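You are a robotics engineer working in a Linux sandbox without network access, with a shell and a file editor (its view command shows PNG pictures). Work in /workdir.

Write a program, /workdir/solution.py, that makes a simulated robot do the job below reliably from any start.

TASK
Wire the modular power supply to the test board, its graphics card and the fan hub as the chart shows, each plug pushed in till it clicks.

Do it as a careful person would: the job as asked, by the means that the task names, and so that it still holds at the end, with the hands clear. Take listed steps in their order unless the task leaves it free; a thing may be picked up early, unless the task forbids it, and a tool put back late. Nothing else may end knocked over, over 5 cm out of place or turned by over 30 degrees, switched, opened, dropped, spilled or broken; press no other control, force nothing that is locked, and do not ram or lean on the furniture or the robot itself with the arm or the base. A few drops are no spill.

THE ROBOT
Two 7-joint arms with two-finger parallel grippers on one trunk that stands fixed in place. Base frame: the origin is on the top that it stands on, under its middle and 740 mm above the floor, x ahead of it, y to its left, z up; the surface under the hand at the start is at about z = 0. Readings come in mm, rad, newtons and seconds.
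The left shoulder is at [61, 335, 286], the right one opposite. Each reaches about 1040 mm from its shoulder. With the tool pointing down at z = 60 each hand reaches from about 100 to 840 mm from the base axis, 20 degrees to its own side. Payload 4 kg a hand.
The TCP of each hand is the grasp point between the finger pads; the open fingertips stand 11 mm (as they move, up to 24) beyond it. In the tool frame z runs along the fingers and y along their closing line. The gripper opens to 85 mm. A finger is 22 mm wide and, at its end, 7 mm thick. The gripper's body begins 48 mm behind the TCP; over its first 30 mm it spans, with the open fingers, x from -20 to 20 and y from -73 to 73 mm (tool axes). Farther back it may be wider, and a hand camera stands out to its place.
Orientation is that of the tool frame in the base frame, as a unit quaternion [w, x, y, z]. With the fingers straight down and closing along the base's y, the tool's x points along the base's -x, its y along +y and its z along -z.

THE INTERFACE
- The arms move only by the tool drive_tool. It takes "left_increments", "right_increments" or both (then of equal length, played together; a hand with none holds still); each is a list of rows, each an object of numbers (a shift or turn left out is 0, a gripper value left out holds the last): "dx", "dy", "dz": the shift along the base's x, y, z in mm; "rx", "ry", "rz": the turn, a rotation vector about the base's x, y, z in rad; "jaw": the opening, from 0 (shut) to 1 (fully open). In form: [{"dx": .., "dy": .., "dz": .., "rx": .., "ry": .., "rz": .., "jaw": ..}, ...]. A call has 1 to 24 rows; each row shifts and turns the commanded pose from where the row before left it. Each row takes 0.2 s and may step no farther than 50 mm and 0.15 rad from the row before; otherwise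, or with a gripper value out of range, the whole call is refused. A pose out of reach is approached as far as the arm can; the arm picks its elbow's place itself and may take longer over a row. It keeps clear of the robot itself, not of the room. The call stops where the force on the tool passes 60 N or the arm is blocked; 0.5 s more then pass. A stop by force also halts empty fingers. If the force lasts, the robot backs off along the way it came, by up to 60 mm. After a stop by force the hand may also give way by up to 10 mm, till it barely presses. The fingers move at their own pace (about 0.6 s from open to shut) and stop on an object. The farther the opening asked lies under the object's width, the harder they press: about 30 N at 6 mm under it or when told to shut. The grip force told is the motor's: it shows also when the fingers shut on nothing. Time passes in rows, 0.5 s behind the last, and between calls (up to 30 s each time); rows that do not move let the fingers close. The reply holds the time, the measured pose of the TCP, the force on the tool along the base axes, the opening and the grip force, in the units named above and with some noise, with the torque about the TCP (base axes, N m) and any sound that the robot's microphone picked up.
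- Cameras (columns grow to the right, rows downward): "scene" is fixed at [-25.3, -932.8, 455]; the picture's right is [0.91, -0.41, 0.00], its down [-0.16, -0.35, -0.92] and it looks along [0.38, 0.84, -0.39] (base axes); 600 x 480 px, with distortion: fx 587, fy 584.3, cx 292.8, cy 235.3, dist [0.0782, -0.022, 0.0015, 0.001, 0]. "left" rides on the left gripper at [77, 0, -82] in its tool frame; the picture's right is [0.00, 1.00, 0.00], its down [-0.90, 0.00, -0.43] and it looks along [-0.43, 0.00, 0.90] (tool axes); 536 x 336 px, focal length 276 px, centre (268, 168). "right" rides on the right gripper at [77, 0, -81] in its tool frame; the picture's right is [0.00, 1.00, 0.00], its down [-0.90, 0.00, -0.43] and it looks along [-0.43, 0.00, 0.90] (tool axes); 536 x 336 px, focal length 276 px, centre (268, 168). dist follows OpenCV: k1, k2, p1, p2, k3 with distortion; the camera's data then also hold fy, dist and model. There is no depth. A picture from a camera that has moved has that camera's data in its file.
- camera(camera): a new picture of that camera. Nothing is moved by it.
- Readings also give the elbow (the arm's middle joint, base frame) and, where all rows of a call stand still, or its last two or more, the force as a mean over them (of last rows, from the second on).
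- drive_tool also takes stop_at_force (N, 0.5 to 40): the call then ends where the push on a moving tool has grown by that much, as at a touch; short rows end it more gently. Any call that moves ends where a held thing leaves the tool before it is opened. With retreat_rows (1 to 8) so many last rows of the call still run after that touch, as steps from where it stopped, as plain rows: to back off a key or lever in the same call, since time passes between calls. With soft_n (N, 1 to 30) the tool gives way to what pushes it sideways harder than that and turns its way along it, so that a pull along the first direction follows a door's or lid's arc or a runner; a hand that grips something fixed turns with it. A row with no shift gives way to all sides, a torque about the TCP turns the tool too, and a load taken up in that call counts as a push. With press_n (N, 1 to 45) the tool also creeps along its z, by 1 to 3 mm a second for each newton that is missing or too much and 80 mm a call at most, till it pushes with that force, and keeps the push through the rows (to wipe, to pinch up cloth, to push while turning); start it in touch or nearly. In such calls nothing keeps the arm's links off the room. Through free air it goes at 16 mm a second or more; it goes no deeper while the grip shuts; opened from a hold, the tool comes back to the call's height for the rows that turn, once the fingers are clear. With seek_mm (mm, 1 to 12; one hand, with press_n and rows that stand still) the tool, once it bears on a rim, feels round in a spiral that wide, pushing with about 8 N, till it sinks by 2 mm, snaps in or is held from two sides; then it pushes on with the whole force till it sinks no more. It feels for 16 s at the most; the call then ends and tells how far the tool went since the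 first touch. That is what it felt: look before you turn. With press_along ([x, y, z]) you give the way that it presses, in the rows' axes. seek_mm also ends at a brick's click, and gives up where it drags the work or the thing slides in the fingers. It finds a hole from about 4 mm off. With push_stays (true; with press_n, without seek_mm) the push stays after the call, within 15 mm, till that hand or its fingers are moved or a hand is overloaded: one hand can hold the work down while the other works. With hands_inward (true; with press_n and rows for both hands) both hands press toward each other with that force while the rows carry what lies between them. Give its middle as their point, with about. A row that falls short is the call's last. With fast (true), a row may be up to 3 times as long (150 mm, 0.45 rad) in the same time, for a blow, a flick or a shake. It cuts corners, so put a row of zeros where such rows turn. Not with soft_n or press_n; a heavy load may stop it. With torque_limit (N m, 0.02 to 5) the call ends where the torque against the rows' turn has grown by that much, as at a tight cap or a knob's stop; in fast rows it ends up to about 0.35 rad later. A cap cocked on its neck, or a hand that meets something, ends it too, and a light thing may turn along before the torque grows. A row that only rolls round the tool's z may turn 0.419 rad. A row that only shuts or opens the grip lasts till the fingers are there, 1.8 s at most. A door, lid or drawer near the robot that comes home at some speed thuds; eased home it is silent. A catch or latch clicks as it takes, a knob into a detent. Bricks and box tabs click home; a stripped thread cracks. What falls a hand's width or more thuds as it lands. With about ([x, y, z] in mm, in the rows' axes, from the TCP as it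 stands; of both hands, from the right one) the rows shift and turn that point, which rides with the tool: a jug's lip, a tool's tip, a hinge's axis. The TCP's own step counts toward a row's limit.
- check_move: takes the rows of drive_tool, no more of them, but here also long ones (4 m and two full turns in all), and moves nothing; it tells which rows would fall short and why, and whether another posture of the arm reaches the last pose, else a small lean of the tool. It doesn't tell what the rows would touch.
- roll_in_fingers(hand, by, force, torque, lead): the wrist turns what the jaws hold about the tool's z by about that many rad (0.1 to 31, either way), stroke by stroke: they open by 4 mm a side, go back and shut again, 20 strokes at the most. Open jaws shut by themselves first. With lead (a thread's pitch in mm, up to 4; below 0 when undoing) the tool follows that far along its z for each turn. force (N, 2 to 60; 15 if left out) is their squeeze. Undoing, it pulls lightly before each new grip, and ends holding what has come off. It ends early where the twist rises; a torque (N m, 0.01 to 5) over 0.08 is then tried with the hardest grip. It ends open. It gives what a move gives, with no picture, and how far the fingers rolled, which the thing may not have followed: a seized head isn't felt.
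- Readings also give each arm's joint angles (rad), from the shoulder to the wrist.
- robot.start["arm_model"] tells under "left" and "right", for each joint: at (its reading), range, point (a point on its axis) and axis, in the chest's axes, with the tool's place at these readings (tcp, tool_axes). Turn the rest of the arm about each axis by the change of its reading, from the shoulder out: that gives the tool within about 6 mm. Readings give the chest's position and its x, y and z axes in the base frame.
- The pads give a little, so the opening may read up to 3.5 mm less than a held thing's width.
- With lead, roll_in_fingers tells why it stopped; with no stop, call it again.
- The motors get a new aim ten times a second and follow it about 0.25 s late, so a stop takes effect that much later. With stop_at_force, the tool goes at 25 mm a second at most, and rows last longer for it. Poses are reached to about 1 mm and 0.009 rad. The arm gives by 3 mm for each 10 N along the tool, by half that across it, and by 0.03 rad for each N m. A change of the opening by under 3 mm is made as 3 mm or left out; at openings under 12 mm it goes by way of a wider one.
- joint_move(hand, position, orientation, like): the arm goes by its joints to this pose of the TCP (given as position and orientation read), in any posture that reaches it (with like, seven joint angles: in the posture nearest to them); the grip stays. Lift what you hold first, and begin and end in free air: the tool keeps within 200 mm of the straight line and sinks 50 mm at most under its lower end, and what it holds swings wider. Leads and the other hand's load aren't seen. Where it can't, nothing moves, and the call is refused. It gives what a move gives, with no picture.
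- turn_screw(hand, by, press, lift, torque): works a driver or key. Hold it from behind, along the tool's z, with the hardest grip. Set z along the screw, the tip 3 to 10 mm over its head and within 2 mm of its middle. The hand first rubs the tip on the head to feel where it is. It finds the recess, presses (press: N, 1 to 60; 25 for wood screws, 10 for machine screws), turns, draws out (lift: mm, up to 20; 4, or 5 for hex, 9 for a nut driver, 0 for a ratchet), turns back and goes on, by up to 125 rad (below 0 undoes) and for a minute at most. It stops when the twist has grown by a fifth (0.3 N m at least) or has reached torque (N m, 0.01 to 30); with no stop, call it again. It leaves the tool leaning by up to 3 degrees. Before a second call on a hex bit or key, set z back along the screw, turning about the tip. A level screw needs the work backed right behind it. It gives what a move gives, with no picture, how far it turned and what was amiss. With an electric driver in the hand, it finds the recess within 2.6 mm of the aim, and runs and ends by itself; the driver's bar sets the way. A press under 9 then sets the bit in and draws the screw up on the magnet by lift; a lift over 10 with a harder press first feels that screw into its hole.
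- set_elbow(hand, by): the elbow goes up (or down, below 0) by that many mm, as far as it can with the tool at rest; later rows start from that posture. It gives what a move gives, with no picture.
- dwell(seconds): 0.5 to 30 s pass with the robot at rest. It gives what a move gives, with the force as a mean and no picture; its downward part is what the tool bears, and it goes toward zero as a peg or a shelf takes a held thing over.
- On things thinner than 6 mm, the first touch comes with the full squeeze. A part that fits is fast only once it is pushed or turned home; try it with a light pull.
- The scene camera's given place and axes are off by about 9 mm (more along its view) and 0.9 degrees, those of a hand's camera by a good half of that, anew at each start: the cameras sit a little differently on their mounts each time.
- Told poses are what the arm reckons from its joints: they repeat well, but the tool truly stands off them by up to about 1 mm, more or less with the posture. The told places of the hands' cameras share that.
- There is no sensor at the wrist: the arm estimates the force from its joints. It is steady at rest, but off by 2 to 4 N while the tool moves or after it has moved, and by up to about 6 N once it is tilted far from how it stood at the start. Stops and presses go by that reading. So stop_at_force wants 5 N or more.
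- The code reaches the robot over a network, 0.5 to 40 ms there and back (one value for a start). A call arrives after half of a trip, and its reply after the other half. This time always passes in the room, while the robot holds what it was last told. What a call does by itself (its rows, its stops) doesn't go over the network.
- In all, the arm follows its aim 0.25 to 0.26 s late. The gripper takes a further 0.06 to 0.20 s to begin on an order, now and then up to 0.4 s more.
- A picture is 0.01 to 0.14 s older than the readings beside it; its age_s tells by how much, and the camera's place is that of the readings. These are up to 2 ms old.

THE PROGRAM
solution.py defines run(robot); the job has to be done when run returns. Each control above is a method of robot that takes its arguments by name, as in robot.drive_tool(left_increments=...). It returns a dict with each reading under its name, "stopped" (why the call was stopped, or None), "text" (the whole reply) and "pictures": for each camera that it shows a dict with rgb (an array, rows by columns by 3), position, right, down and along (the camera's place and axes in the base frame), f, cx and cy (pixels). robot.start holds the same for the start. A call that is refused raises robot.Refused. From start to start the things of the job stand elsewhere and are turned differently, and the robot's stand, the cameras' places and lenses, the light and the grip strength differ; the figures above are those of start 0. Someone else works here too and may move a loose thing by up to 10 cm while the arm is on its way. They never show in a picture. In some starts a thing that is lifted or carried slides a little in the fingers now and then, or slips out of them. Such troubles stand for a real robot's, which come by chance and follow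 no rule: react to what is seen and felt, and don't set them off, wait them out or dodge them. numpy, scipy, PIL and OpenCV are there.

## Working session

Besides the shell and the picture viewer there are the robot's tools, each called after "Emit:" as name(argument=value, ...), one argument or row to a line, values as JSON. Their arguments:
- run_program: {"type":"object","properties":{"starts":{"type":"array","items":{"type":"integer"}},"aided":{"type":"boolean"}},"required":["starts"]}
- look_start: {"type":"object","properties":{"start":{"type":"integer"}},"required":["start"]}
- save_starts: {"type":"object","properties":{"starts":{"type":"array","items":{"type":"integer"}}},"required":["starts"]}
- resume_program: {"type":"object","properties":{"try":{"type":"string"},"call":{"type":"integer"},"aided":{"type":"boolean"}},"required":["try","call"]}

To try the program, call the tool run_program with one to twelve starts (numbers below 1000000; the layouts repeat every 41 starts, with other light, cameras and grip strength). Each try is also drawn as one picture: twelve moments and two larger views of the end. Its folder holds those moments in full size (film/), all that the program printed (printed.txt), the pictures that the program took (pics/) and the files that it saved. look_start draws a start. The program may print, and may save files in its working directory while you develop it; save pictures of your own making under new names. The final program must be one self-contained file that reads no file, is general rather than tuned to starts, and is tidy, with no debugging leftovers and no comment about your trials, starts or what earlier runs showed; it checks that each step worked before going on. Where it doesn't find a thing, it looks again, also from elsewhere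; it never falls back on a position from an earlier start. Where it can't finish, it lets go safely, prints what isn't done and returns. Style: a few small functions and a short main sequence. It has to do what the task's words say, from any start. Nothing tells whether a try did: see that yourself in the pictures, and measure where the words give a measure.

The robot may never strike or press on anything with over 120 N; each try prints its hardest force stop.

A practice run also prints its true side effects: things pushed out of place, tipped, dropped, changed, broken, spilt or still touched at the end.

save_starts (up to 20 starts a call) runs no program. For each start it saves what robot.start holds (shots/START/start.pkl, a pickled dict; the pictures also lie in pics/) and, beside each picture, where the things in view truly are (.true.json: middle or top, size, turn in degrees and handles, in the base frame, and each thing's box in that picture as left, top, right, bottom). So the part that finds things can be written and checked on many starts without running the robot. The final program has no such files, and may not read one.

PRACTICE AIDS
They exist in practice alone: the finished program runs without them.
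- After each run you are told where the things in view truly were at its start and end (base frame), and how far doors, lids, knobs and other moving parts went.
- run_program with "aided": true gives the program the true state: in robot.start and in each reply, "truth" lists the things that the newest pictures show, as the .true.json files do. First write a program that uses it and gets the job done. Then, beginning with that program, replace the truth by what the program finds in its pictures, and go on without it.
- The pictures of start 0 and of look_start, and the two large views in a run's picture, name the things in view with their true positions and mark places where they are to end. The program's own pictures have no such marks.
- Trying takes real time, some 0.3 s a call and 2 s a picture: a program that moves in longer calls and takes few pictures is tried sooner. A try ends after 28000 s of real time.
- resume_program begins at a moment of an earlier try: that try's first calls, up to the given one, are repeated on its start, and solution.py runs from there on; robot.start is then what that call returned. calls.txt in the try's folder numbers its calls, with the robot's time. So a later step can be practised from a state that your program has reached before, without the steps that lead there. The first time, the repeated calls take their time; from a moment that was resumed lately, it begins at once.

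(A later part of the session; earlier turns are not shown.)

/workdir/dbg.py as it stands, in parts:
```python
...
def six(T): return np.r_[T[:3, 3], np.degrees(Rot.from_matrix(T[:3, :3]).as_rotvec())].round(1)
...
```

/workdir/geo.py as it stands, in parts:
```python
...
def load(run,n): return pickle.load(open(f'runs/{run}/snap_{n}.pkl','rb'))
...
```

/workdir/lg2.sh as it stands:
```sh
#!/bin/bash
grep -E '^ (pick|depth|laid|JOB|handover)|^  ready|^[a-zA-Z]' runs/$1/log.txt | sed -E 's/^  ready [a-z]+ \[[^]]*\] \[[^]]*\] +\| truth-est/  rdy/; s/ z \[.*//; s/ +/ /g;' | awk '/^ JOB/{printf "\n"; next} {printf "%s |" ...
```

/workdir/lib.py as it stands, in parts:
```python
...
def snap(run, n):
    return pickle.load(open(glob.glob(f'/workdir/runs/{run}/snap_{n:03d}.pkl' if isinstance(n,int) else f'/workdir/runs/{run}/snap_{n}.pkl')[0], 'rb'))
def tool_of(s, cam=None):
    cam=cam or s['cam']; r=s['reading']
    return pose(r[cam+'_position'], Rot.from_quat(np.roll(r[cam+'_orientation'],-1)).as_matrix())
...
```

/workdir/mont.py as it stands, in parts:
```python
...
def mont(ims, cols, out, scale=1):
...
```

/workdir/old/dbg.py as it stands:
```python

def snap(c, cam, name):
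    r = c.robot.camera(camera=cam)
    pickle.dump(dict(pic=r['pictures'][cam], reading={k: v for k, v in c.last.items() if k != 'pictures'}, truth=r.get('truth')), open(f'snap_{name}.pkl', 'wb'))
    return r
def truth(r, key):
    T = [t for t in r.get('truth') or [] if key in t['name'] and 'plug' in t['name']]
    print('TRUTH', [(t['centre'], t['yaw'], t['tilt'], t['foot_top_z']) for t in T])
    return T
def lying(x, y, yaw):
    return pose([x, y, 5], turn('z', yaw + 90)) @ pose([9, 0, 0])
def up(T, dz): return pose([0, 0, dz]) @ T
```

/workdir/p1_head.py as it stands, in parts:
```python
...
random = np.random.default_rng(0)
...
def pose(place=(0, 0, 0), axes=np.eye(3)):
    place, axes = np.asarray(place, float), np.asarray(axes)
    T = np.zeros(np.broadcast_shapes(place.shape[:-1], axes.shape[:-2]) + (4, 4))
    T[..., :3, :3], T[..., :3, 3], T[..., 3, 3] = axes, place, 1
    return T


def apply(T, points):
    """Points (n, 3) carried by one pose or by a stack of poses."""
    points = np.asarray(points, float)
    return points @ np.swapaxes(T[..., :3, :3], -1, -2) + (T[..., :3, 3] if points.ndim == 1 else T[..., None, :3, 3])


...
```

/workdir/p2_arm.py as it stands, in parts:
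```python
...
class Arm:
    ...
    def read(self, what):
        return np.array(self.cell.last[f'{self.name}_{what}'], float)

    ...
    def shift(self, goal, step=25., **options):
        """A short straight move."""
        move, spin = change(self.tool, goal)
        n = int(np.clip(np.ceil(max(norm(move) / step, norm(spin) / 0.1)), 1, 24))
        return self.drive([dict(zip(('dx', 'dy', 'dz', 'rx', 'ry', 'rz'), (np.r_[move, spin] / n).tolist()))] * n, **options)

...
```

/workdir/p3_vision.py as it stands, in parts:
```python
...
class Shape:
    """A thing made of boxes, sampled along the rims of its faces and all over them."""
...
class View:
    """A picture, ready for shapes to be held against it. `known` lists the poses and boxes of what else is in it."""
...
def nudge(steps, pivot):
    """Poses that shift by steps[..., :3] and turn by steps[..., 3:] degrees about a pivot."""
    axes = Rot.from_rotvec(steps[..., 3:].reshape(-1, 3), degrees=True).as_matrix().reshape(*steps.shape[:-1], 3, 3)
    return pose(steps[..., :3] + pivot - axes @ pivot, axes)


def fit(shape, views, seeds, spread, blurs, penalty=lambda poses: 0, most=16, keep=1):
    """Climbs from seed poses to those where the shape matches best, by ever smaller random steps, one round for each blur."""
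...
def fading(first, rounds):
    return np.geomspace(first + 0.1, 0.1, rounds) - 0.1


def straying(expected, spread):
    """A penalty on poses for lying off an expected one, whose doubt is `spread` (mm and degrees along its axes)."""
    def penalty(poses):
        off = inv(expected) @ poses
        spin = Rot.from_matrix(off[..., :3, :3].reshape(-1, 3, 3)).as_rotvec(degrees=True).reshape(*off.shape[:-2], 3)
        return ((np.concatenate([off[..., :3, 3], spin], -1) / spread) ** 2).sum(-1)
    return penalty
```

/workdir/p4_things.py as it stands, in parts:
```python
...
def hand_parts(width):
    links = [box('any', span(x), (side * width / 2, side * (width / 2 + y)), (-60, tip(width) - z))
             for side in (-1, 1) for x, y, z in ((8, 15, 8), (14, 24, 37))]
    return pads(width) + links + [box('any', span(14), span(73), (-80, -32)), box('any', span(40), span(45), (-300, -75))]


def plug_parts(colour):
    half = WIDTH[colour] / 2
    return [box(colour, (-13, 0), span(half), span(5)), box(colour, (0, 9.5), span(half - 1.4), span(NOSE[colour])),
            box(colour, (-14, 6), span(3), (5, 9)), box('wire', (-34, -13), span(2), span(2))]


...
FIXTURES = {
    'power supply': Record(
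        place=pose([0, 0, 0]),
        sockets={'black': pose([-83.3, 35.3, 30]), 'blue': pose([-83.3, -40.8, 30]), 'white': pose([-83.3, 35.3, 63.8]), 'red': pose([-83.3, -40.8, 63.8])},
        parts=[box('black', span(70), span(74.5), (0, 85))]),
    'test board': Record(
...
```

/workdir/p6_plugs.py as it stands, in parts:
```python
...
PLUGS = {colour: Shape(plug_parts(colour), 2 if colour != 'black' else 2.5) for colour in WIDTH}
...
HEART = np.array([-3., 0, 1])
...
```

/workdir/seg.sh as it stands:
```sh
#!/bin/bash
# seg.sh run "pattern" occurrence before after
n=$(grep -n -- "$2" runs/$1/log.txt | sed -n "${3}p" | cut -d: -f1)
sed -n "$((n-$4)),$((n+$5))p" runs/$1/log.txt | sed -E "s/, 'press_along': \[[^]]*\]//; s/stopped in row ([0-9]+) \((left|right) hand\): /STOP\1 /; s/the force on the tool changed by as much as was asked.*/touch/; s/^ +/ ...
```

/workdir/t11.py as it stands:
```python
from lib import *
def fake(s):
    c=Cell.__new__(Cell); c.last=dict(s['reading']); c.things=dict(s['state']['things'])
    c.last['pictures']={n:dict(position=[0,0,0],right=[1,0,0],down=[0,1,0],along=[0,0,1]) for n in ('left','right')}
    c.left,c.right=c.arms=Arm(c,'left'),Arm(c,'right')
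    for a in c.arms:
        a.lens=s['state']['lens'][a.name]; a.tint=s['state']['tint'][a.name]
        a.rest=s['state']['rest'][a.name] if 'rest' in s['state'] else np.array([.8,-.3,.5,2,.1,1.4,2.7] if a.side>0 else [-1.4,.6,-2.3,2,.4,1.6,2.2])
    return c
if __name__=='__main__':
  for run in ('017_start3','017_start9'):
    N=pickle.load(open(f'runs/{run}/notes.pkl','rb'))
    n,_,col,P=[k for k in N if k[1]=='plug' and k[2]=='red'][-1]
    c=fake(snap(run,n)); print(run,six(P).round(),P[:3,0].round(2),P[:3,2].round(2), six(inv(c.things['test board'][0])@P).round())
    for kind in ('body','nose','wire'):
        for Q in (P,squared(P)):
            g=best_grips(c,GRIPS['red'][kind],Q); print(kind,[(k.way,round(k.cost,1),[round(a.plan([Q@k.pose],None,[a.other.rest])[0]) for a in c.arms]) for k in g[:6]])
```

View /workdir/v/a.png

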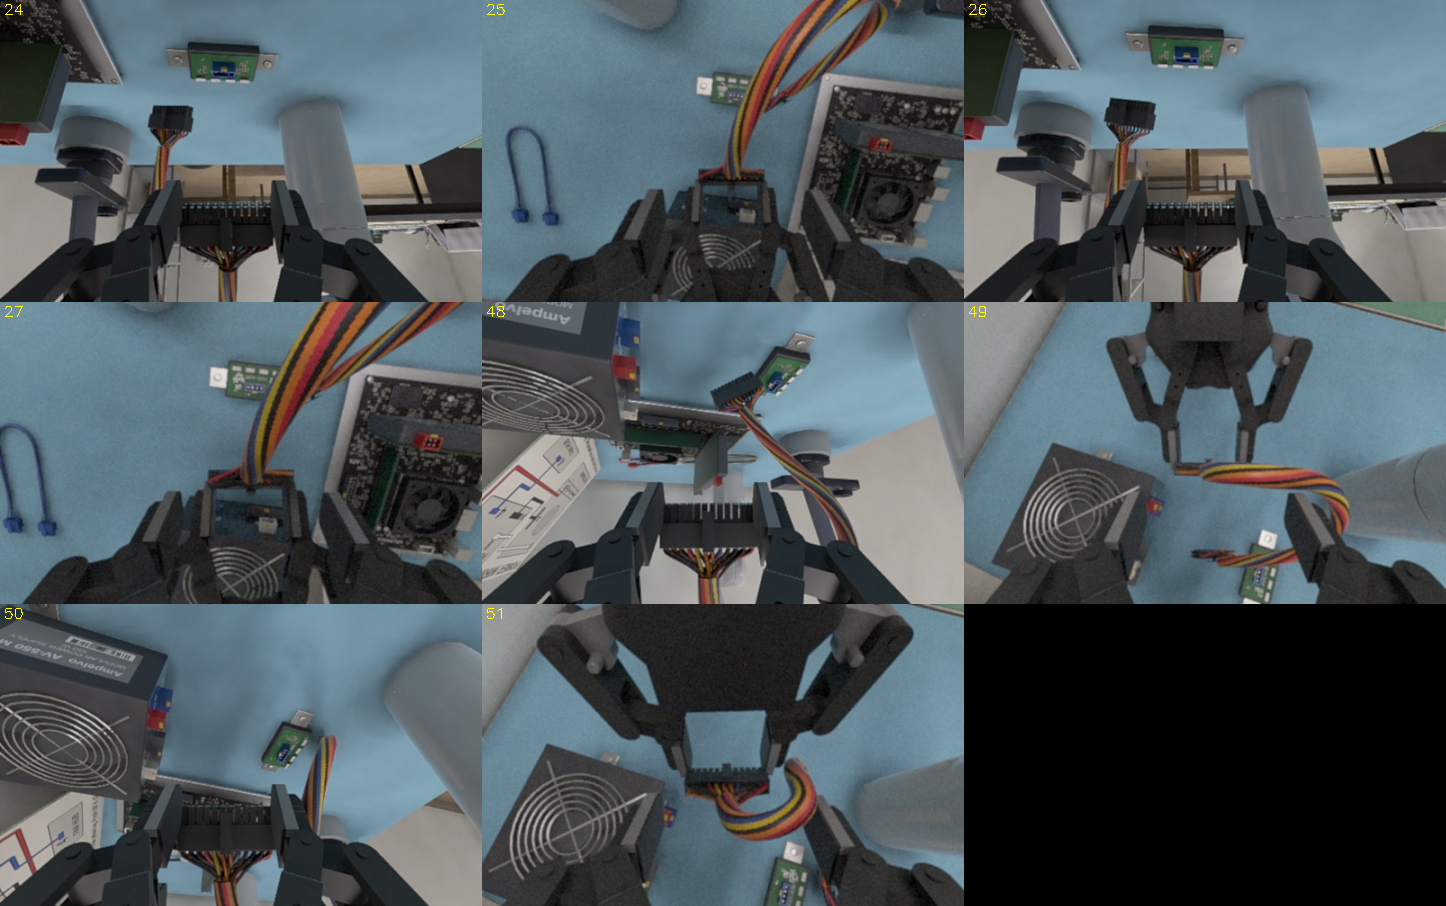

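```bash
cd /workdir && for s in 3 10 17; do ./lg2.sh 017_start$s | sed -E 's/\[[^]]*\] [0-9]+ \|/|/; s/handover ([0-9]+) \[[^]]*\]/ho \1/' | cut -c1-220; done; cat lib.py | head -60; ls shots | wc -l
```

```text
bench [460.9 -93.1 0. 0. 0. 0.6] [0.34 0.45] |
 pick 1 right nose (49.6, 1.0, -10) | ho 16 (52.4, 1.0, 30) [-0.9 -0. -0. |bla-p: the jaws missed the plug | laid [ 309.1 -217. 16.5 -6.8 -2. -31.5] |
 pick 0 left body (52.4, 1.0, 40) |bla-p: the left arm did not get there: None |
 pick 0 left body (52.4, 1.0, 30) |bla-p: the plug is no longer there |
 pick 0 left body (52.4, 1.0, 50) |bla-p: the left arm did not get there: None |
 pick 0 left body (52.4, 1.0, 70) |bla-t: the left arm did not get there: None |
 pick 1 right nose (49.6, 1.0, 0) | ho 19 (52.4, 1.0, 90) [0. 0. 1 | rdy [ 0.9 -0.6 -1. ] yaw 270.0 tilt 1 | depth 2.7 4.5 8.1 [ 0.6 -0. ] True |ok bla-t |
 pick 0 right body (22.6, 1.0, -10) | rdy [-0. -0.2 -1. ] yaw 0.0 tilt 95 | depth 2.4 5.1 8.6 [ 0. -0.4] True |ok blu-p |
 pick 0 left body (22.6, 1.0, 120) | rdy [-0.4 -0. -0.9] yaw 1.0 tilt 1 | depth 1.9 4.1 9.4 [-0.6 0.1] True |ok blu-f |
 pick 1 left nose (16.0, 1.0, 0) | ho 20 (18.8, 1.0, 80) [0.2 0. 1.  | rdy [-0. 0.1 -0. ] yaw -1.0 tilt 2 | depth 2.0 3.8 9.3 [ 0.7 -0. ] True |ok whi-t |
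 pick 1 left nose (12.9, 0.0, 10) | ho 25 (18.8, 1.0, 30) [0.9 0. 0.5 |whi-p: the left arm did not get there: stopped (left hand): the held thing  |
 pick 1 right nose (12.9, 0.0, 10) |whi-p: the plug slipped out of the fingers |
 pick 1 left nose (12.9, 0.0, -20) | ho 27 (18.8, 1.0, 0) [1. 0. 0.] | rdy [-0.2 -0.1 -1.5] yaw 1.0 tilt 91 | depth 2.6 4.4 9.6 [0.6 0.7] True |ok whi-p |
 pick 1 left nose (11.8, 1.0, 0) | ho 23 (14.6, 1.0, 100) [-0.2 0. 1.  | rdy [ 0.9 -0.1 -0.8] yaw 180.0 tilt 4 | depth 2.2 3.5 8.4 [-1.4 1. ] True |ok red-t |
red-p: no hand can get at the red plug |
red-p: no hand can get at the red plug |
red-p: no hand can get at the red plug |
red-p: no hand can get at the red plug |
bench [ 511.6 -144.3 0. 0. 0. 0.2] [0.38 0.49] |
 pick 0 right body (52.4, 1.0, 0) | rdy [ 0.2 -0.6 1.4] yaw 0.0 tilt 89 | depth -1.5 2.0 4.6 [ 0.3 -0.8] False |ok bla-p |
 pick 0 left body (52.4, 1.0, 60) |bla-t: the left arm did not get there: None | laid [ 351.4 -357. 13. 12.2 9.2 -93.8] |
 pick 0 left body (52.4, 1.0, 70) | rdy [0.5 0.4 0.1] yaw 270.0 tilt 5 | depth 0.9 2.8 8.5 [0.7 0.6] True |ok bla-t |
 pick 0 right body (22.6, 1.0, 0) | rdy [ 0.6 -0.7 2.9] yaw 0.0 tilt 86 | depth 2.4 2.7 9.5 [-0.3 -1.8] True |ok blu-p |
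 pick 0 left body (22.6, 1.0, 70) | rdy [ 0. -0.2 0.3] yaw 0.0 tilt 3 | depth 2.8 3.1 5.2 [-0.5 0.9] False |blu-f: the plug did not click |
blu-f: no loose blue plug was found |
blu-f: no loose blue plug was found |
blu-f: no loose blue plug was found |
 pick 1 left nose (16.0, 1.0, 0) | ho 20 (18.8, 1.0, 80) [0.2 0. 1. ] | rdy [ 3.1 -2.6 -1.9] yaw 1.0 tilt 10 | depth -3.6 -3.2 seek -0.8 -0.8 [-1.1 -1.6] False |whi-t: the plug did not click | laid [286.4 268.6 16.2 24.9
 pick 1 left nose (16.0, 1.0, -10) | ho 23 (18.8, 1.0, 80) [0.2 0. 1. |whi-t: the left arm did not get there: stopped (left hand): the held thing  |
 pick 1 left nose (16.0, 1.0, 10) | ho 23 (18.8, 1.0, 100) [-0.2 0.  | rdy [ 1.2 -1.3 0.3] yaw -1.0 tilt 7 | depth -0.5 -0.3 seek 4.0 4.5 [3.2 1.2] False |whi-t: the plug did not click |
 pick 1 left nose (16.0, 1.0, -180) | ho 21 (18.8, 1.0, 100) [ 0.2 -0 | rdy [-7.9 -1.5 0. ] yaw 0.0 tilt 17 | depth -33.8 -100 seek -100 -100 [5.8 8.2] False |whi-t: the plug did not click | laid [405.1 255.3 22.6 21.5 1
 pick 1 left nose (16.0, 1.0, 150) | ho 28 (18.8, 1.0, 20) [-0.9 -0. - | rdy [ 0.8 -0.1 -0.1] yaw -1.0 tilt 88 | depth 4.5 7.2 9.7 [-0.2 -0.3] True |ok whi-p |
 pick 1 right nose (11.8, 1.0, -10) | ho 21 (14.6, 1.0, 90) [0. 0. 1.] | rdy [ 0.2 -0.1 -1.1] yaw 181.0 tilt 3 | depth 2.0 3.3 4.9 [-0.3 -0.6] False |ok red-t |
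 pick 1 left nose (12.9, 0.0, 20) |red-p: the plug must be taken anew | laid [400.2 315.5 14.3 -75.5 -40.1 51.8] |
 pick 1 right nose (12.9, 0.0, 20) | ho 27 (14.6, 1.0, 30) [-0.9 -0.  |red-p: the right arm did not get there: stopped (right hand): the held thin |
 pick 1 right nose (12.9, 0.0, 20) | ho 27 (14.6, 1.0, 30) [-0.9 -0. -0. | rdy [ 0.7 0.2 -1. ] yaw -3.0 tilt 94 | depth 3.4 4.5 5.2 [-0.6 -1. ] False |red-p: the plug did not click |
 pick 0 right body (14.6, 1.0, 0) | rdy [-2.1 -0.9 2.9] yaw 0.0 tilt 87 | depth 2.3 2.3 4.8 [-0.2 -4.8] False |red-p: the plug did not click |
bench [ 513.7 -143.4 0. 0. 0. 0.2] [0.37 0.5 ] |
 pick 0 right body (52.4, 1.0, 0) | rdy [1. 1.2 1.6] yaw 0.0 tilt 95 | depth -1.0 -0.9 seek 3.4 4.0 [ 0.4 -4.4] False |ok bla-p |
 pick 0 left body (52.4, 1.0, 70) |bla-t: the jaws missed the plug |
 pick 0 left body (52.4, 1.0, 60) | rdy [-0.2 -0.6 5. ] yaw -89.0 tilt 12 | depth 0.4 0.6 seek 3.9 5.2 [ 0.7 -2.7] False |bla-t: the plug did not click |
bla-t: the left arm did not get there: stopped (left hand): the arm was blo |
bla-t: the left arm did not get there: stopped (left hand): the force on th |
blu-p: the left arm did not get there: stopped (left hand): the force on th |
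 pick 0 right body (22.6, 1.0, 0) | rdy [ 0.9 1.6 -1.3] yaw 0.0 tilt 91 | depth 0.6 2.3 5.4 [ 1.1 -0.1] False |ok blu-p |
 pick 0 left body (22.6, 1.0, 70) | rdy [-0.3 -0.4 0.2] yaw 0.0 tilt 1 | depth 0.2 0.7 seek 6.3 9.1 [1.9 2.9] False |blu-f: the plug did not click |
blu-f: no loose blue plug was found |
blu-f: no loose blue plug was found |
blu-f: no loose blue plug was found |
 pick 1 left nose (16.0, 1.0, 0) | ho 22 (18.8, 1.0, 80) [0.2 0. 1. ] | rdy [-0.8 1.3 -0.9] yaw 1.0 tilt 1 | depth 1.1 1.1 seek 10.2 10.2 [-2.8 0.8] True |ok whi-t |
 pick 0 left body (18.8, 1.0, -20) | rdy [-0.5 -0.9 0.2] yaw 1.0 tilt 90 | depth 0.1 0.2 seek 2.4 2.9 [-1.7 0. ] False |ok whi-p |
 pick 1 left nose (11.8, 1.0, 0) | ho 20 (14.6, 1.0, 90) [0. 0. 1.] | rdy [ 0.3 -0.8 -0.4] yaw 178.0 tilt 1 | depth -0.8 -0.8 seek 5.9 8.4 [2.2 0.1] True |ok red-t |
 pick 1 left nose (12.9, 0.0, -10) | ho 27 (14.6, 1.0, 0) [1. 0. 0.] | rdy [0.3 0.8 0.9] yaw 1.0 tilt 93 | depth 1.0 3.3 8.6 [ 0.7 -1.9] True |ok red-p |
import pickle, glob, time, sys
for _p in ('p1_head.py','p2_arm.py','p3_vision.py','p4_things.py','p5_cell.py','p6_plugs.py','p7_plan.py'):
    try: exec(open('/workdir/'+_p).read())
    except FileNotFoundError: pass
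from mont import mont
np.set_printoptions(suppress=True, precision=2, linewidth=200)
def snap(run, n):
    return pickle.load(open(glob.glob(f'/workdir/runs/{run}/snap_{n:03d}.pkl' if isinstance(n,int) else f'/workdir/runs/{run}/snap_{n}.pkl')[0], 'rb'))
def tool_of(s, cam=None):
    cam=cam or s['cam']; r=s['reading']
    return pose(r[cam+'_position'], Rot.from_quat(np.roll(r[cam+'_orientation'],-1)).as_matrix())
def six(T): return np.r_[T[:3,3], np.degrees(Rot.from_matrix(T[:3,:3]).as_rotvec())]
def project(view,P):
    q=apply(inv(view.camera),np.atleast_2d(P)); return q[:,:2]/q[:,2:]*view.focus+view.centre
def draw(view, items, centre=None, half=60, s=4, gamma=0.7, hw=None):
    """items: (shape, T[, colour])"""
    c=project(view, centre)[0] if centre is not None else np.array(view.centre)
    hw=hw or half
    M=np.array([[s,0,(hw-c[0])*s],[0,s,(half-c[1])*s]],float)
    im=cv2.warpAffine(view.picture['rgb'],M,(int(2*hw*s),int(2*half*s)),flags=cv2.INTER_CUBIC)
    im=(255*(im/255.)**gamma).astype(np.uint8)
    for it in items:
        sh,T=it[:2]; col=it[2] if len(it)>2 else (0,255,0)
        f=sh.facing(apply(inv(T),view.camera[:3,3])[None])[0]
        m=(f>0.02)&(sh.areas==0)
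        for p in project(view,apply(T,sh.points[m])):
            q=(M@np.r_[p,1]).round().astype(int)
            if abs(q).max()<1e4: cv2.circle(im,tuple(int(k) for k in q),1,col,-1)
    return im
ST=[0,3,5,9,12,14,17,20,21,25,26,38]
def calib(snaps):
    views=[View(s['pic'],inv(tool_of(s))@told(s['pic']),(0,0)) for s in snaps]
    w=snaps[0]['reading'][snaps[0]['cam']+'_width']
    seeds=nudge(random.normal(size=(400,6))*[4,4,6,0,0,0],np.zeros(3))
    P,W=fit(Shape(pads(w),2.),views,seeds,[1,1,1,.2,.2,.2],fading(1.5,24),straying(np.eye(4),[6,6,6,.4,.4,.4]))
    return inv(views[0].camera)@inv(P[0])@views[0].camera
def truth_pose(t):
    R=turn('z',t['yaw']+90); return pose(np.array(t['centre'])+R@[9,0,-2],R)
def mkview(s,M,tint,known=()):
    return View(s['pic'],told(s['pic'])@M,tint,[(tool_of(s,c),hand_parts(s['reading'][c+'_width'])) for c in ('left','right')]+list(known))
def snaps(run):
    return [pickle.load(open(f,'rb')) for f in sorted(glob.glob(f'/workdir/runs/{run}/snap_[0-9]*.pkl'))]
def tags(run):
    d={}
    for l in open(f'/workdir/runs/{run}/log.txt'):
        if l.startswith(' TAG'): d.setdefault(l.split()[1],[]).append(int(l.split()[2]))
    return d
RUNS=["014_start3","015_start9","015_start12","015_start17","015_start25"]
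def tune(parts, obs, step=1., rng=2., rounds=2, skip=(), sym=()):
    """obs: list of (view, T). coordinate search on the bounds of each box"""
    def score(ps):
        sh=Shape(ps,step); return sum(v.score(sh,T[None,None],0.15)[0].item() for v,T in obs)
    for r in range(rounds):
        for i,p in enumerate(parts):
            for side in ('low','high'):
                for k in range(3):
                    if (i,side,k) in skip: continue
                    a=getattr(p,side); x0=a[k]; ds=np.linspace(-rng,rng,9)/(1+r*1.5); sc=[]
                    for d in ds:
                        a[k]=x0+d; sc.append(score(parts) if (p.high>p.low).all() else -1e9)
40
```

```bash
cd /workdir && python t11.py; cat > t12.py <<'E'
from lib import *
ims=[]
for run in ('017_start3','017_start9','017_start10','017_start17'):
    N=pickle.load(open(f'runs/{run}/notes.pkl','rb'))
    R=[k for k in N if k[1]=='plug']
    rd=[k[0] for k in N if k[1]=='ready' and k[2]=='red'][0]
    rw=[k[0] for k in N if k[1]=='ready' and k[2]=='white'][0]
    for col,after in (('white',rw),('red',rd)):
        n,_,c,P=[k for k in R if k[2]==col and k[0]>after][0]
        for j in (n-1,n):
            s=snap(run,j); im=(255*(s['pic']['rgb']/255.)**0.75).astype(np.uint8); im=cv2.resize(im,None,fx=.72,fy=.72,interpolation=cv2.INTER_AREA)
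            cv2.putText(im,f'{run[4:]} {j}',(3,14),0,.5,(255,255,0),1); ims.append(im)
mont(ims,4,'v/a.png')
E
python t12.py
```

```text
017_start3 [275. 239.   9. -99. -84.  83.] [-0.12  0.9  -0.41] [-0.89 -0.28 -0.35] [-36. 117.   9. -99. -84.  83.]
body []
body []
nose []
nose [((12.9, np.float64(0.0), 20), np.float64(7.8), [108, 535]), ((12.9, np.float64(0.0), 20), np.float64(7.8), [110, 539]), ((12.9, np.float64(0.0), 10), np.float64(8.4), [109, 369]), ((12.9, np.float64(0.0), 10), np.float64(8.4), [108, 373])]
wire []
wire []
017_start9 [ 291.  135.   14. -116.  -66.   85.] [ 0.1   0.79 -0.61] [-0.92 -0.16 -0.37] [  29.  113.   14. -116.  -66.   85.]
body []
body []
nose []
nose [((12.9, np.float64(0.0), 20), np.float64(8.4), [107, 183]), ((12.9, np.float64(0.0), 20), np.float64(8.4), [107, 183]), ((12.9, np.float64(0.0), 10), np.float64(9.3), [107, 206]), ((12.9, np.float64(0.0), 10), np.float64(9.3), [108, 211])]
wire []
wire []
```

View /workdir/v/a.png

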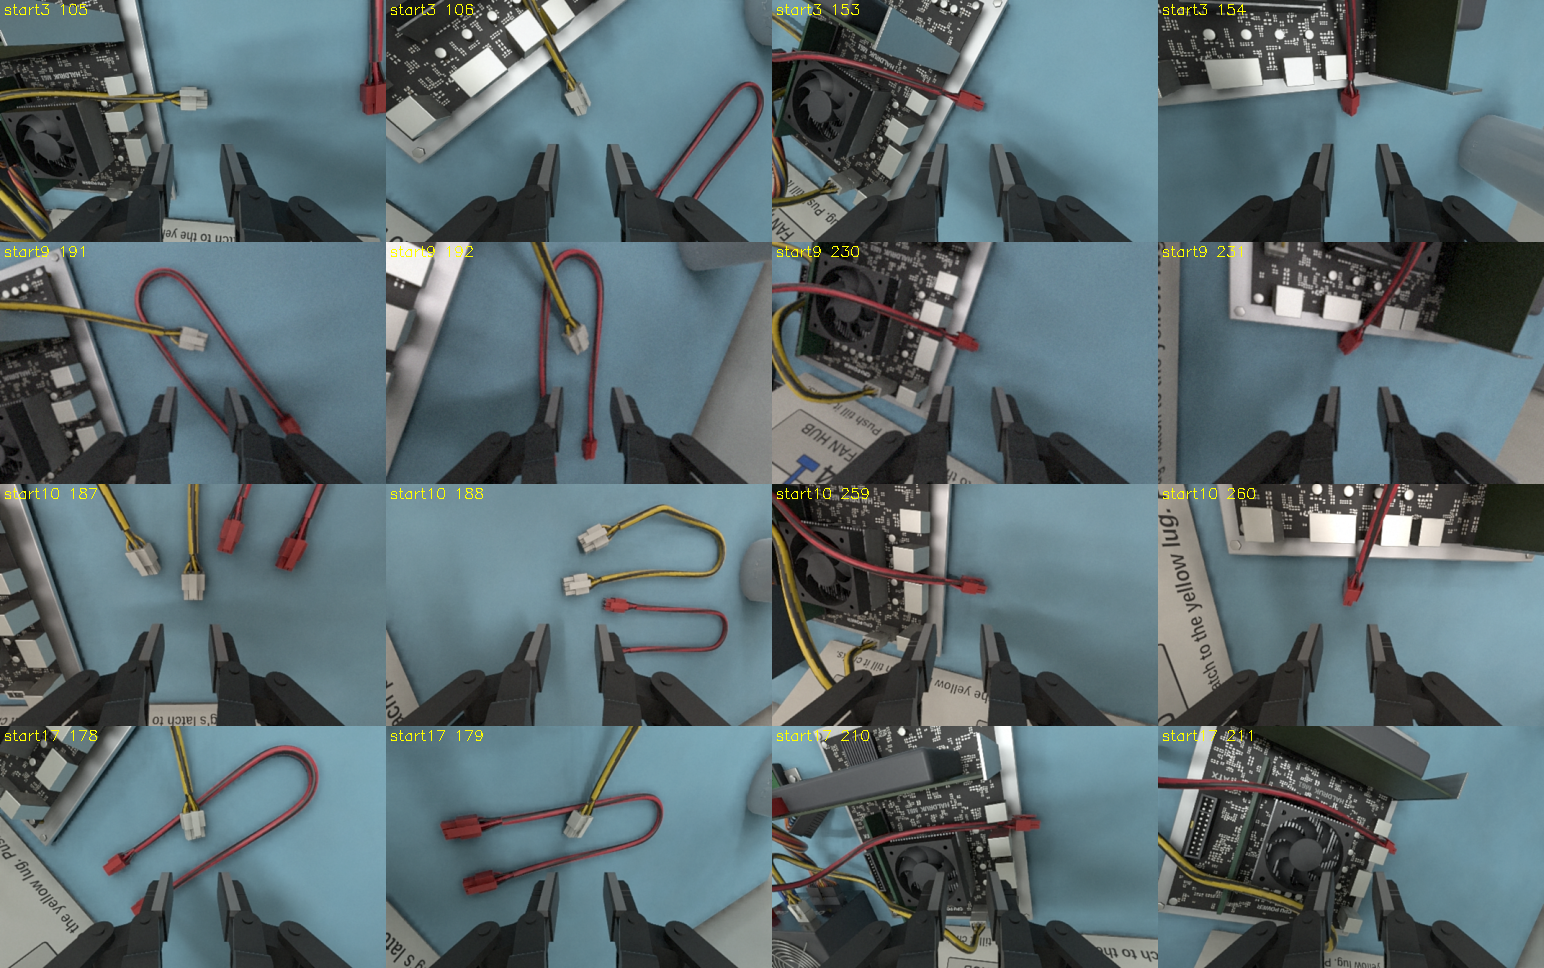

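```bash
cd /workdir && grep -h REFUSED runs/017_*/log.txt | sed -E 's/^ +#[0-9]+ //' | cut -c1-230 | sort | uniq -c | sort -rn | head; grep -c REFUSED runs/017_*/log.txt; ./seg.sh 017_start3 "did not get there: None" 1 14 0 200; ./seg.sh 017_start9 "did not get there: None" 1 12 0 200; ls runs/017_start3 | head -5; ls runs/017_start3/calls*
```

```text
     14     REFUSED joint_move it found no way there; nothing moved
runs/017_start10/log.txt:3
runs/017_start17/log.txt:3
runs/017_start3/log.txt:3
runs/017_start9/log.txt:5
option 0 left (52.4,1.0,50) [-0.6 -0.  -0.8] 28.1 8.6 39.5
pick 0 left body (52.4,1.0,40) [ 316.9 -182.4    6.5   -1.2    0.4   19.3] 32
#117 jm r 195.7 [218.3,-238.2,173.7] e 0.3 q [-0.7,0.8,-1.0,2.1,0.1,1.2,1.7] dq 0.03 F [1.9,1.3,-1.6] w 64.2  
#118 jm r 197.3 [262.1,-251.3,210.7] e 0.1 q [-0.9,0.7,-1.4,2.0,0.2,1.3,1.8] dq 0.04 F [1.3,1.1,-1.7] w 64.2  
#119 jm r 198.9 [305.7,-265.5,262.6] e 0.6 q [-1.1,0.7,-1.8,2.0,0.4,1.4,2.0] dq 0.06 F [1.2,1.3,-0.9] w 64.2  
#120 jm r 200.9 [259.8,-300.6,339.7] e 0.7 q [-1.4,0.6,-2.3,2.0,0.4,1.6,2.2] dq 0.11 F [1.5,0.0,-0.5] w 64.2  
#121 dr l 201.7 [259.9,299.8,339.8] F [3.4,0.0,0.0] w 67.3 0.1   
#122 jm l 203.9 [326.5,179.1,275.9] e 0.5 q [1.1,0.2,0.3,1.8,0.3,1.4,2.2] dq 0.03 F [1.0,0.8,-2.8] w 67.3  
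#123 jm l 206.4 [282.7,-30.2,227.7] e 0.9 q [1.3,0.5,0.0,1.6,0.4,1.3,1.6] dq 0.04 F [2.0,1.5,-2.3] w 67.3  
#124 jm l 208.1 [286.1,-121.0,159.2] e 0.9 q [1.5,0.7,0.0,1.4,0.5,1.3,1.3] dq 0.02 F [0.9,-1.8,-3.1] w 67.3  
REFUSED joint_move it found no way there; nothing moved
#126 dr l 210.2 [282.7,-148.4,132.9] F [0.9,0.5,-1.8] w 67.3 0.0 {stop_at_force: 18}  
#127 dr l 212.3 [276.6,-175.5,104.1] F [2.1,-0.2,-3.3] w 67.3 0.1 {stop_at_force: 18}  
#128 dr l 213.2 [274.5,-181.3,95.9] F [2.6,0.1,-4.1] w 67.3 0.1 {stop_at_force: 18}  
bla-p: the left arm did not get there: None
#171 dr l 286.6 [434.7,-322.3,468.4] F [-2.8,-5.3,1.2] w 66.6 0.0 {stop_at_force: 18}  
#172 dr l 290.0 [444.4,-364.6,411.1] F [-3.3,-6.0,-0.8] w 66.6 0.0 {stop_at_force: 18}  
#173 dr l 293.6 [449.4,-399.3,345.7] F [-3.2,-6.4,1.2] w 66.6 0.1 {stop_at_force: 18}  
#174 jm l 295.4 [455.0,-443.4,106.2] e 1.0 q [1.1,1.1,-0.1,1.2,-0.6,-0.4,1.4] dq 0.06 F [-2.8,-6.7,-0.4] w 66.6  
REFUSED joint_move it found no way there; nothing moved
#176 dr l 298.8 [415.2,-494.9,121.8] F [-4.3,-4.9,0.2] w 66.6 0.0 {stop_at_force: 18}  
#177 dr l 301.1 [385.3,-521.1,133.7] F [-5.4,-4.5,1.8] w 66.6 0.0 {stop_at_force: 18}  
#178 dr l 302.3 [370.7,-521.9,130.8] F [-4.0,-5.3,0.8] w 66.6 0.0 {stop_at_force: 18}  
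REFUSED joint_move it found no way there; nothing moved
#180 dr l 303.1 [370.8,-522.0,131.3] F [-4.0,-5.3,0.7] w 66.6 0.1 {stop_at_force: 18}  
#181 dr l 303.8 [370.9,-521.9,131.2] F [-4.0,-5.3,0.7] w 66.6 0.1 {stop_at_force: 18}  
#182 dr l 304.6 [370.8,-522.0,131.2] F [-4.0,-5.3,0.8] w 66.6 0.0 {stop_at_force: 18}  
bla-p: the left arm did not get there: None
calls.txt
film
film.png
log.txt
notes.pkl
runs/017_start3/calls.txt
```

View /workdir/start0/pics/000_scene.png

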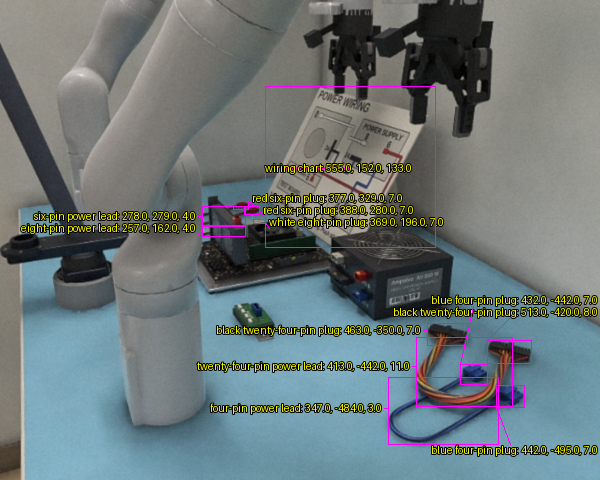

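```bash
cd /workdir && sed -n 60,90p lib.py; python - <<'E'
exec(open('lib.py').read())
s=snap('017_start17',215)
for t in s['truth']: print({k:v for k,v in t.items() if k not in('box',)})
print(s['state']['things'].keys())
E
```

```text
                        a[k]=x0+d; sc.append(score(parts) if (p.high>p.low).all() else -1e9)
                    a[k]=x0+ds[np.argmax(np.array(sc)-1e-3*abs(ds)*sc[4])]
    for p in parts: print(p.colour,np.c_[p.low,p.high].round(1).tolist())
class FakeCell(Cell):
    def __init__(self, things): self.things=things
def rview(s, state=None):
    st=state or s['state']; T=tool_of(s)
    return View(s['pic'],T@st['lens'][s['cam']],st['tint'][s['cam']],[t for n,t in st['things'].items() if n!='unseen']+[(tool_of(s,c),hand_parts(s['reading'][c+'_width'])) for c in ('left','right')])
{'name': 'twenty-four-pin power lead', 'centre': [318.0, -72.0, 66.0], 'corners': [[397.0, -107.0, 28.0], [298.0, -33.0, 101.0], [264.0, -87.0, 82.0], [397.0, -107.0, 28.0]], 'top_z': 103.0}
{'name': 'black twenty-four-pin plug', 'centre': [418.0, -107.0, 30.0], 'size': [52.0, 14.0, 37.0], 'yaw': -90.0, 'tilt': 95, 'foot_top_z': [22.0, 39.0]}
{'name': 'black twenty-four-pin plug', 'centre': [314.0, -78.0, 24.0], 'size': [52.0, 14.0, 37.0], 'yaw': 136.0, 'tilt': 49, 'foot_top_z': [-4.0, 52.0]}
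{'name': 'eight-pin power lead', 'centre': [411.0, -10.0, 55.0], 'corners': [[462.0, 117.0, 63.0], [448.0, 116.0, 90.0], [350.0, -116.0, 56.0], [398.0, -107.0, 67.0]], 'top_z': 93.0}
{'name': 'white eight-pin plug', 'centre': [418.0, -107.0, 67.0], 'size': [19.0, 14.0, 37.0], 'yaw': -89.0, 'tilt': 86, 'foot_top_z': [59.0, 75.0]}
{'name': 'white eight-pin plug', 'centre': [464.0, 117.0, 42.0], 'size': [19.0, 14.0, 37.0], 'yaw': -89.0, 'tilt': 1, 'foot_top_z': [23.0, 61.0]}
{'name': 'six-pin power lead', 'centre': [344.0, 26.0, 99.0], 'corners': [[366.0, -28.0, 92.0], [358.0, 151.0, 53.0], [358.0, 151.0, 53.0], [314.0, -3.0, 183.0]], 'top_z': 183.0}
{'name': 'red six-pin plug', 'centre': [360.0, 170.0, 46.0], 'size': [15.0, 14.0, 37.0], 'yaw': 95.0, 'tilt': 72, 'foot_top_z': [33.0, 60.0]}
{'name': 'red six-pin plug', 'centre': [300.0, 11.0, 126.0], 'size': [15.0, 14.0, 37.0], 'yaw': 91.0, 'tilt': 3, 'foot_top_z': [107.0, 145.0]}
{'name': 'four-pin power lead', 'centre': [292.0, -156.0, 48.0], 'corners': [[397.0, -182.0, 30.0], [247.0, -133.0, 85.0], [237.0, -149.0, 46.0], [397.0, -182.0, 30.0]], 'top_z': 103.0}
{'name': 'blue four-pin plug', 'centre': [418.0, -183.0, 32.0], 'size': [23.0, 14.0, 37.0], 'yaw': -92.0, 'tilt': 90, 'foot_top_z': [25.0, 38.0]}
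{'name': 'blue four-pin plug', 'centre': [280.0, -143.0, 41.0], 'size': [23.0, 14.0, 37.0], 'yaw': -90.0, 'tilt': 4, 'foot_top_z': [22.0, 60.0]}
{'name': 'wiring chart', 'centre': [611.0, 227.0, 133.0], 'size': [420.0, 193.0, 265.0], 'yaw': -93.0, 'tilt': 0, 'foot_top_z': [0.0, 265.0]}
dict_keys(['power supply', 'test board', 'fan hub', 'chart', 'walls', ('power supply', 'black'), ('power supply', 'blue'), ('test board', 'white'), ('power supply', 'white'), ('test board', 'red')])
```

```bash
cd /workdir && mkdir -p old2 && cp p*.py dbg.py old2/ && cat > t13.py <<'E'
from lib import *
import copy
RUNS=['016_start3','016_start10','016_start17','017_start3','017_start9','017_start10','017_start17']
def true_bench(s):
    T=s['state']['things']['power supply'][0]; p=np.round((T[:2,3]-[512,-143])/50)*50+[512,-143]; return pose([*p,0])
def events():
    for run in RUNS:
        N=pickle.load(open(f'runs/{run}/notes.pkl','rb'))
        for i in range(len(N)):
            if N[i][1]=='ready':
                n,_,c,P=N[i-1]; m,_,_,R=N[i]
                s=snap(run,m)
                f=min((f for f in FIXTURES if c in FIXTURES[f].sockets),key=lambda f:norm((s['state']['things'][f][0]@FIXTURES[f].sockets[c])[:3,3]-R[:3,3]))
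                yield run,c,f,n,m,P,R
def truth_centre(s,c,P):
    ts=[t for t in s['truth'] if t['name'].startswith(c) and 'plug' in t['name']]
    return min(ts,key=lambda t:norm(apply(P,[-9.,0,2])-t['centre'])) if ts else None
if __name__=='__main__':
    for run,c,f,n,m,P,R in events():
        s=snap(run,m); B=true_bench(s); St=B@FIXTURES[f].place@FIXTURES[f].sockets[c]; Se=s['state']['things'][f][0]@FIXTURES[f].sockets[c]
        a,b=snap(run,n-1),snap(run,n)
        print(run,c,f[:5],n,a['cam'][0],b['cam'][0],'sock err',six(inv(St)@Se).round(1),'d',[round(norm((tool_of(k)@k['state']['lens'][k['cam']])[:3,3]-P[:3,3])) for k in (a,b)])
E
python t13.py
```

```text
016_start3 black power 19 l r sock err [ 0.3 -0.3  0.   0.   0.   0.1] d [139, 203]
016_start3 black test  30 r l sock err [-0.   0.1 -0.1  0.1  0.  -0. ] d [135, 197]
016_start3 blue power 41 r l sock err [-0.8  0.8  0.   0.   0.   0. ] d [136, 211]
016_start10 black power 15 r l sock err [-1.   0.7  0.   0.   0.  -0.3] d [132, 228]
016_start17 black power 15 r l sock err [-0.6 -1.5  0.   0.   0.  -0.4] d [147, 227]
017_start3 black test  58 l r sock err [ 0.   0.1  0.8  0.2  0.  -0. ] d [132, 257]
017_start3 blue power 71 r l sock err [-0.1  1.1  0.   0.   0.  -0.3] d [118, 266]
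017_start3 blue fan h 82 l r sock err [ 0.   0.1  0.3 -0.   0.   0. ] d [136, 194]
017_start3 white test  99 r l sock err [ 0.  -1.   0.1 -0.1  0.   0. ] d [130, 190]
017_start3 white power 130 r l sock err [-0.5  0.2  0.   0.   0.   0.1] d [112, 215]
017_start3 red test  147 r l sock err [ 0.   1.1 -0.   0.   0.  -0. ] d [131, 207]
017_start9 blue fan h 168 r l sock err [ 0.  -0.5  0.9  0.1  0.  -0. ] d [144, 257]
017_start9 white test  185 l r sock err [-0.   0.2  0.4 -0.   0.   0. ] d [149, 250]
017_start9 white power 196 l r sock err [-0.7 -0.6 -0.   0.   0.  -0.3] d [135, 233]
017_start9 white power 207 r l sock err [ 0.5  0.9 -0.   0.   0.  -0.1] d [151, 213]
017_start9 red test  224 r l sock err [ 0.   1.2 -1.   0.   0.  -0. ] d [143, 242]
017_start10 black power 17 r l sock err [ 0.1  1.1  0.   0.   0.  -0.3] d [132, 244]
017_start10 black test  36 l r sock err [ 0.  -1.2  0.   0.2  0.  -0. ] d [137, 250]
017_start10 blue power 49 r l sock err [-0.2  1.2  0.   0.   0.  -0.2] d [136, 250]
017_start10 blue fan h 60 l r sock err [ 0.   0.4 -0.5 -0.1  0.   0. ] d [145, 201]
017_start10 white test  179 r l sock err [ 0.  -1.1 -0.2  0.2  0.  -0. ] d [126, 186]
017_start10 white test  206 r l sock err [ 0.  -0.9 -0.2  0.2  0.  -0. ] d [135, 197]
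017_start10 white test  221 r l sock err [ 0.  -1.4 -0.3  0.2  0.  -0. ] d [126, 251]
017_start10 white power 236 r l sock err [-1.4  0.8  0.   0.   0.  -0.4] d [136, 211]
017_start10 red test  253 l r sock err [ 0.   0.6  0.5  0.1  0.  -0. ] d [139, 189]
017_start10 red power 284 l r sock err [-1.6  1.4  0.   0.   0.  -0.1] d [146, 207]
017_start10 red power 317 r l sock err [-0.9  0.7  0.   0.   0.   0.3] d [133, 249]
017_start17 black power 17 r l sock err [-0.3 -1.4  0.   0.   0.  -0.3] d [132, 255]
017_start17 black test  35 l r sock err [ 0.   0.5  1.5 -0.1  0.   0. ] d [142, 255]
017_start17 blue power 48 r l sock err [-0.9 -1.9  0.   0.   0.  -0.1] d [149, 260]
017_start17 blue fan h 59 l r sock err [ 0.  -1.3  0.1 -0.   0.   0. ] d [152, 189]
017_start17 white test  172 r l sock err [ 0.   0.8 -0.4 -0.3  0.   0. ] d [144, 188]
017_start17 white power 183 l r sock err [-0.3 -1.5  0.   0.   0.  -0.2] d [144, 254]
017_start17 red test  200 r l sock err [ 0.  -1.5  0.  -0.   0.   0. ] d [145, 207]
017_start17 red power 221 r l sock err [-0.9 -1.2  0.   0.   0.  -0. ] d [132, 237]
```

```bash
cd /workdir && cat > t14.py <<'E'
from t13 import *
def hands(s): return [(tool_of(s,c),hand_parts(s['reading'][c+'_width'])) for c in ('left','right')]
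def near_shape(f,c,R,step=2):
    sh=copy.copy(SH[f]); k=norm(sh.points-FIXTURES[f].sockets[c][:3,3],axis=1)<R
    for a in ('points','along','normals','areas','layers'): setattr(sh,a,getattr(sh,a)[k])
    sh.middle=FIXTURES[f].sockets[c][:3,3]; return sh
SH={f:Shape(FIXTURES[f].parts,2) for f in FIXTURES}
def cauchy(P,doubt,k=3):
    f=straying(P,doubt); return lambda poses: k*np.log1p(f(poses)/k)
def locate(s,f,c,P,T,R):
    st=s['state']; cam=tool_of(s)@st['lens'][s['cam']]
    v=View(s['pic'],cam,st['tint'][s['cam']],hands(s)+[(P,plug_parts(c))]+[t for n,t in st['things'].items() if isinstance(n,tuple)])
    v.behind[:]=-1
    seeds=T@nudge(random.normal(size=(150,6))*[2,2,2,0,0,0],np.zeros(3))
    return fit(near_shape(f,c,R),[v],seeds,[1,1,1,0,0,0],fading(1,10),straying(T,[1.5,1.5,1.5,1,1,1]),most=3)[0][0]
def view_with(s,f,T,shift=np.eye(4)):
    st=s['state']; th=dict(st['things']); th[f]=(T,th[f][1])
    return View(s['pic'],shift@tool_of(s)@st['lens'][s['cam']],st['tint'][s['cam']],hands(s)+list(th.values()))
def refit2(c,views,P,doubt):
    doubt=np.array(doubt,float); n=1000
    seeds=P@nudge(random.normal(size=(n,6))*doubt*np.linspace(0,2.5,n)[:,None],HEART)
    return fit(PLUGS[c],views,seeds,np.minimum(doubt,[1,1,1,4,4,3]),fading(1.5,16),cauchy(P,doubt),most=16)[0][0]
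if __name__=='__main__':
  Rs=eval(sys.argv[1]); E=[]
  for run,c,f,n,m,P,R in events():
    a,b=snap(run,n-1),snap(run,n); St=true_bench(a)@FIXTURES[f].place@FIXTURES[f].sockets[c]
    t=truth_centre(a,c,P) or truth_centre(b,c,P); rel=apply(inv(St),t['centre'])
    T0=a['state']['things'][f][0]; out=[apply(inv(T0@FIXTURES[f].sockets[c])@P,[-9.,0,2])-rel]
    for R_ in Rs:
        T=locate(a,f,c,P,T0,R_); Tb=locate(b,f,c,P,T,R_)
        Q=refit2(c,[view_with(a,f,T),view_with(b,f,T,T@inv(Tb))],P,[2.5,.7,2.5,1.5,8,1.5])
        out.append(apply(inv(T@FIXTURES[f].sockets[c])@Q,[-9.,0,2])-rel)
    E.append(out); print(run[1:3]+run[9:],c[:3],f[0],n,*[k.round(1) for k in out],flush=True)
  E=np.array(E); print('mean',E.mean(0).round(2).tolist()); print('mad',np.abs(E).mean(0).round(2).tolist())
E
time python t14.py "[25,45,80]"
```

```text
163 bla p 19 [0.1 1.7 0. ] [ 1.3  2.2 -2.1] [ 0.6  0.1 -0.1] [0.6 0.1 0. ]
163 bla t 30 [ 1.5 -0.4 -1.6] [-0.1 -0.3  0.3] [-0.2 -0.3  0.2] [-0.2 -0.4  0.4]
163 blu p 41 [ 0.6 -0.5  0.3] [ 0.3 -0.5 -0.2] [-0.1 -0.8 -1.2] [ 0.1 -0.9 -1.3]
1610 bla p 15 [ 0.5 -0.6 -0.7] [ 2.6 -0.6 -3.5] [ 0.3 -0.8 -1. ] [ 0.4 -0.4 -1.2]
1617 bla p 15 [-0.1 -0.8 -0. ] [ 1.7 -0.8 -2.1] [ 0.1 -0.6 -1.6] [-0.1 -0.8 -1.3]
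173 bla t 58 [-0.2  0.2  0.1] [ 1.4  0.2 -1.1] [ 0.6  0.3 -1.1] [ 0.1 -0.   0.1]
173 blu p 71 [-0.3 -1.4  1. ] [ 1.2 -1.5  2.3] [ 0.1 -1.   1.6] [ 0.6 -0.8  1.7]
173 blu f 82 [-0.1 -0.6 -0. ] [-0.4 -0.4 -0.7] [-0.4 -0.1 -0.5] [-0.1 -0.1 -0.7]
173 whi t 99 [-0.6  0.9  0.7] [ 0.7  0.2 -0.2] [-0.2  0.4  2.5] [-1.5  0.4  3. ]
173 whi p 130 [ 0.1 -0.1  1.3] [ 2.9 -0.5  5.9] [ 2.7 -0.6  5.8] [ 2.7 -0.4  5. ]
173 red t 147 [-1.3 -1.1  0.8] [-1.2  0.5  0.4] [-11.5   2.1 -12. ] [ -7.1   2.1 -13.6]
179 blu f 168 [-1.4  0.7 -0.2] [-0.8  0.3 -0.3] [  7.6  -2.  -16.6] [-1.2  1.1  0.2]
179 whi t 185 [ 0.5  0.  -0.4] [0.5 0.8 0. ] [ 0.6  0.6 -0. ] [ 0.1  0.2 -0. ]
179 whi p 196 [-8.2  0.3  0. ] [-12.1  -0.    2.7] [-11.1  -1.1   1.6] [-17.9  -4.2  -0.4]
179 whi p 207 [ 0.1 -1.7  0.4] [ 0.6 -1.7 -0.3] [ 0.7 -0.7 -0.6] [ 0.5 -0.6 -0.4]
179 red t 224 [ 0.  -1.3  0.8] [-0.3 -0.1  0.3] [ 0.6 -0.3  0.2] [-2.1 -0.2 -0.5]
1710 bla p 17 [-0.8 -0.5 -1. ] [ 1.7 -0.9 -4.1] [ 0.3 -0.4 -1.9] [ 0.1 -0.1 -1.6]
1710 bla t 36 [-0.7  0.7  0.4] [-0.4  0.2 -2. ] [-1.9 -0.1  0.9] [-1.6 -0.2  0.5]
1710 blu p 49 [ 1.5 -0.7 -2.6] [ 1.8 -0.7 -3. ] [ 1.3 -1.  -3.2] [ 1.7 -1.  -3.8]
1710 blu f 60 [ 0.4 -0.4 -0.4] [ 0.8 -0.3 -1.3] [ 0.1 -0.3  0.4] [ 0.2 -0.3  0.4]
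1710 whi t 179 [-3.2  2.8  2.8] [ 0.2  0.  -0.2] [-1.1  0.4  1.8] [ 0.4 -0.5 -0. ]
1710 whi t 206 [-0.9  2.2 -0.9] [ 0.6 -0.5 -0.1] [ 2.3 -0.6 -1.2] [-0.  -0.7 -0.1]
1710 whi t 221 [1.  1.8 0.4] [-0.  -0.   0.5] [0.7 0.3 1.2] [-1.2  0.2 -0.2]
1710 whi p 236 [ 0.9 -1.3  0.2] [ 0.5 -1.1 -0.9] [ 0.8 -0.9  0.3] [ 1.5 -0.9 -0.4]
1710 red t 253 [-1.2 -0.4  0.7] [-1.   0.2 -0.6] [-0.7  0.4 -1. ] [ -0.9   0.2 -11.9]
1710 red p 284 [ 0.5 -1.7  1.2] [-0.5 -1.4  0.9] [-0.4 -1.4  1. ] [-0.  -0.9  0.5]
1710 red p 317 [ 2.7 -0.4 -2.9] [ 1.2  0.5 -5.8] [ 0.9  0.4 -2.2] [ 0.5 -1.1  2.8]
1717 bla p 17 [-0.7  0.3 -0.5] [-0.1 -0.9  1.2] [-0.9 -0.9  1.1] [-0.2 -1.2  0.1]
1717 bla t 35 [ 1.   0.1 -6.2] [ 1.3  0.5 -3.9] [-3.9 -0.   8.8] [-3.7 -0.1  8.7]
1717 blu p 48 [0.9 0.2 1.1] [1.2 0.8 1.1] [ 0.9  0.4 -1.4] [ 1.   0.4 -1.6]
1717 blu f 59 [ 0.   1.9 -0.4] [  8.5   0.9 -14.7] [  8.1   0.8 -13.9] [-0.4  0.   0.7]
1717 whi t 172 [ 1.  -2.3  1.8] [ 0.4 -0.1 -0. ] [0.8 0.  0.3] [-0.5  0.2  0.5]
1717 whi p 183 [1.2 2.2 0.1] [ 1.7  2.1 -1.6] [ 1.7  0.5 -2.7] [ 1.3  0.5 -2. ]
1717 red t 200 [-0.5  1.5  0.9] [-1.8 -0.1  1.1] [-2.2 -0.1  1.3] [-1.2 -0.1 -0.3]
1717 red p 221 [ 0.2  0.4 -1.2] [-7.5 -0.3  6.8] [-3.5 -2.  -2. ] [ 7.  -1.8  3.9]
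mean [[-0.15, 0.04, -0.12], [0.19, -0.1, -0.73], [-0.18, -0.27, -1.01], [-0.6, -0.35, -0.36]]
mad [[0.99, 0.97, 0.97], [1.7, 0.64, 2.07], [2.0, 0.64, 2.66], [1.68, 0.66, 2.0]]
real	2m50.132s
user	2m42.724s
sys	0m12.021s
```

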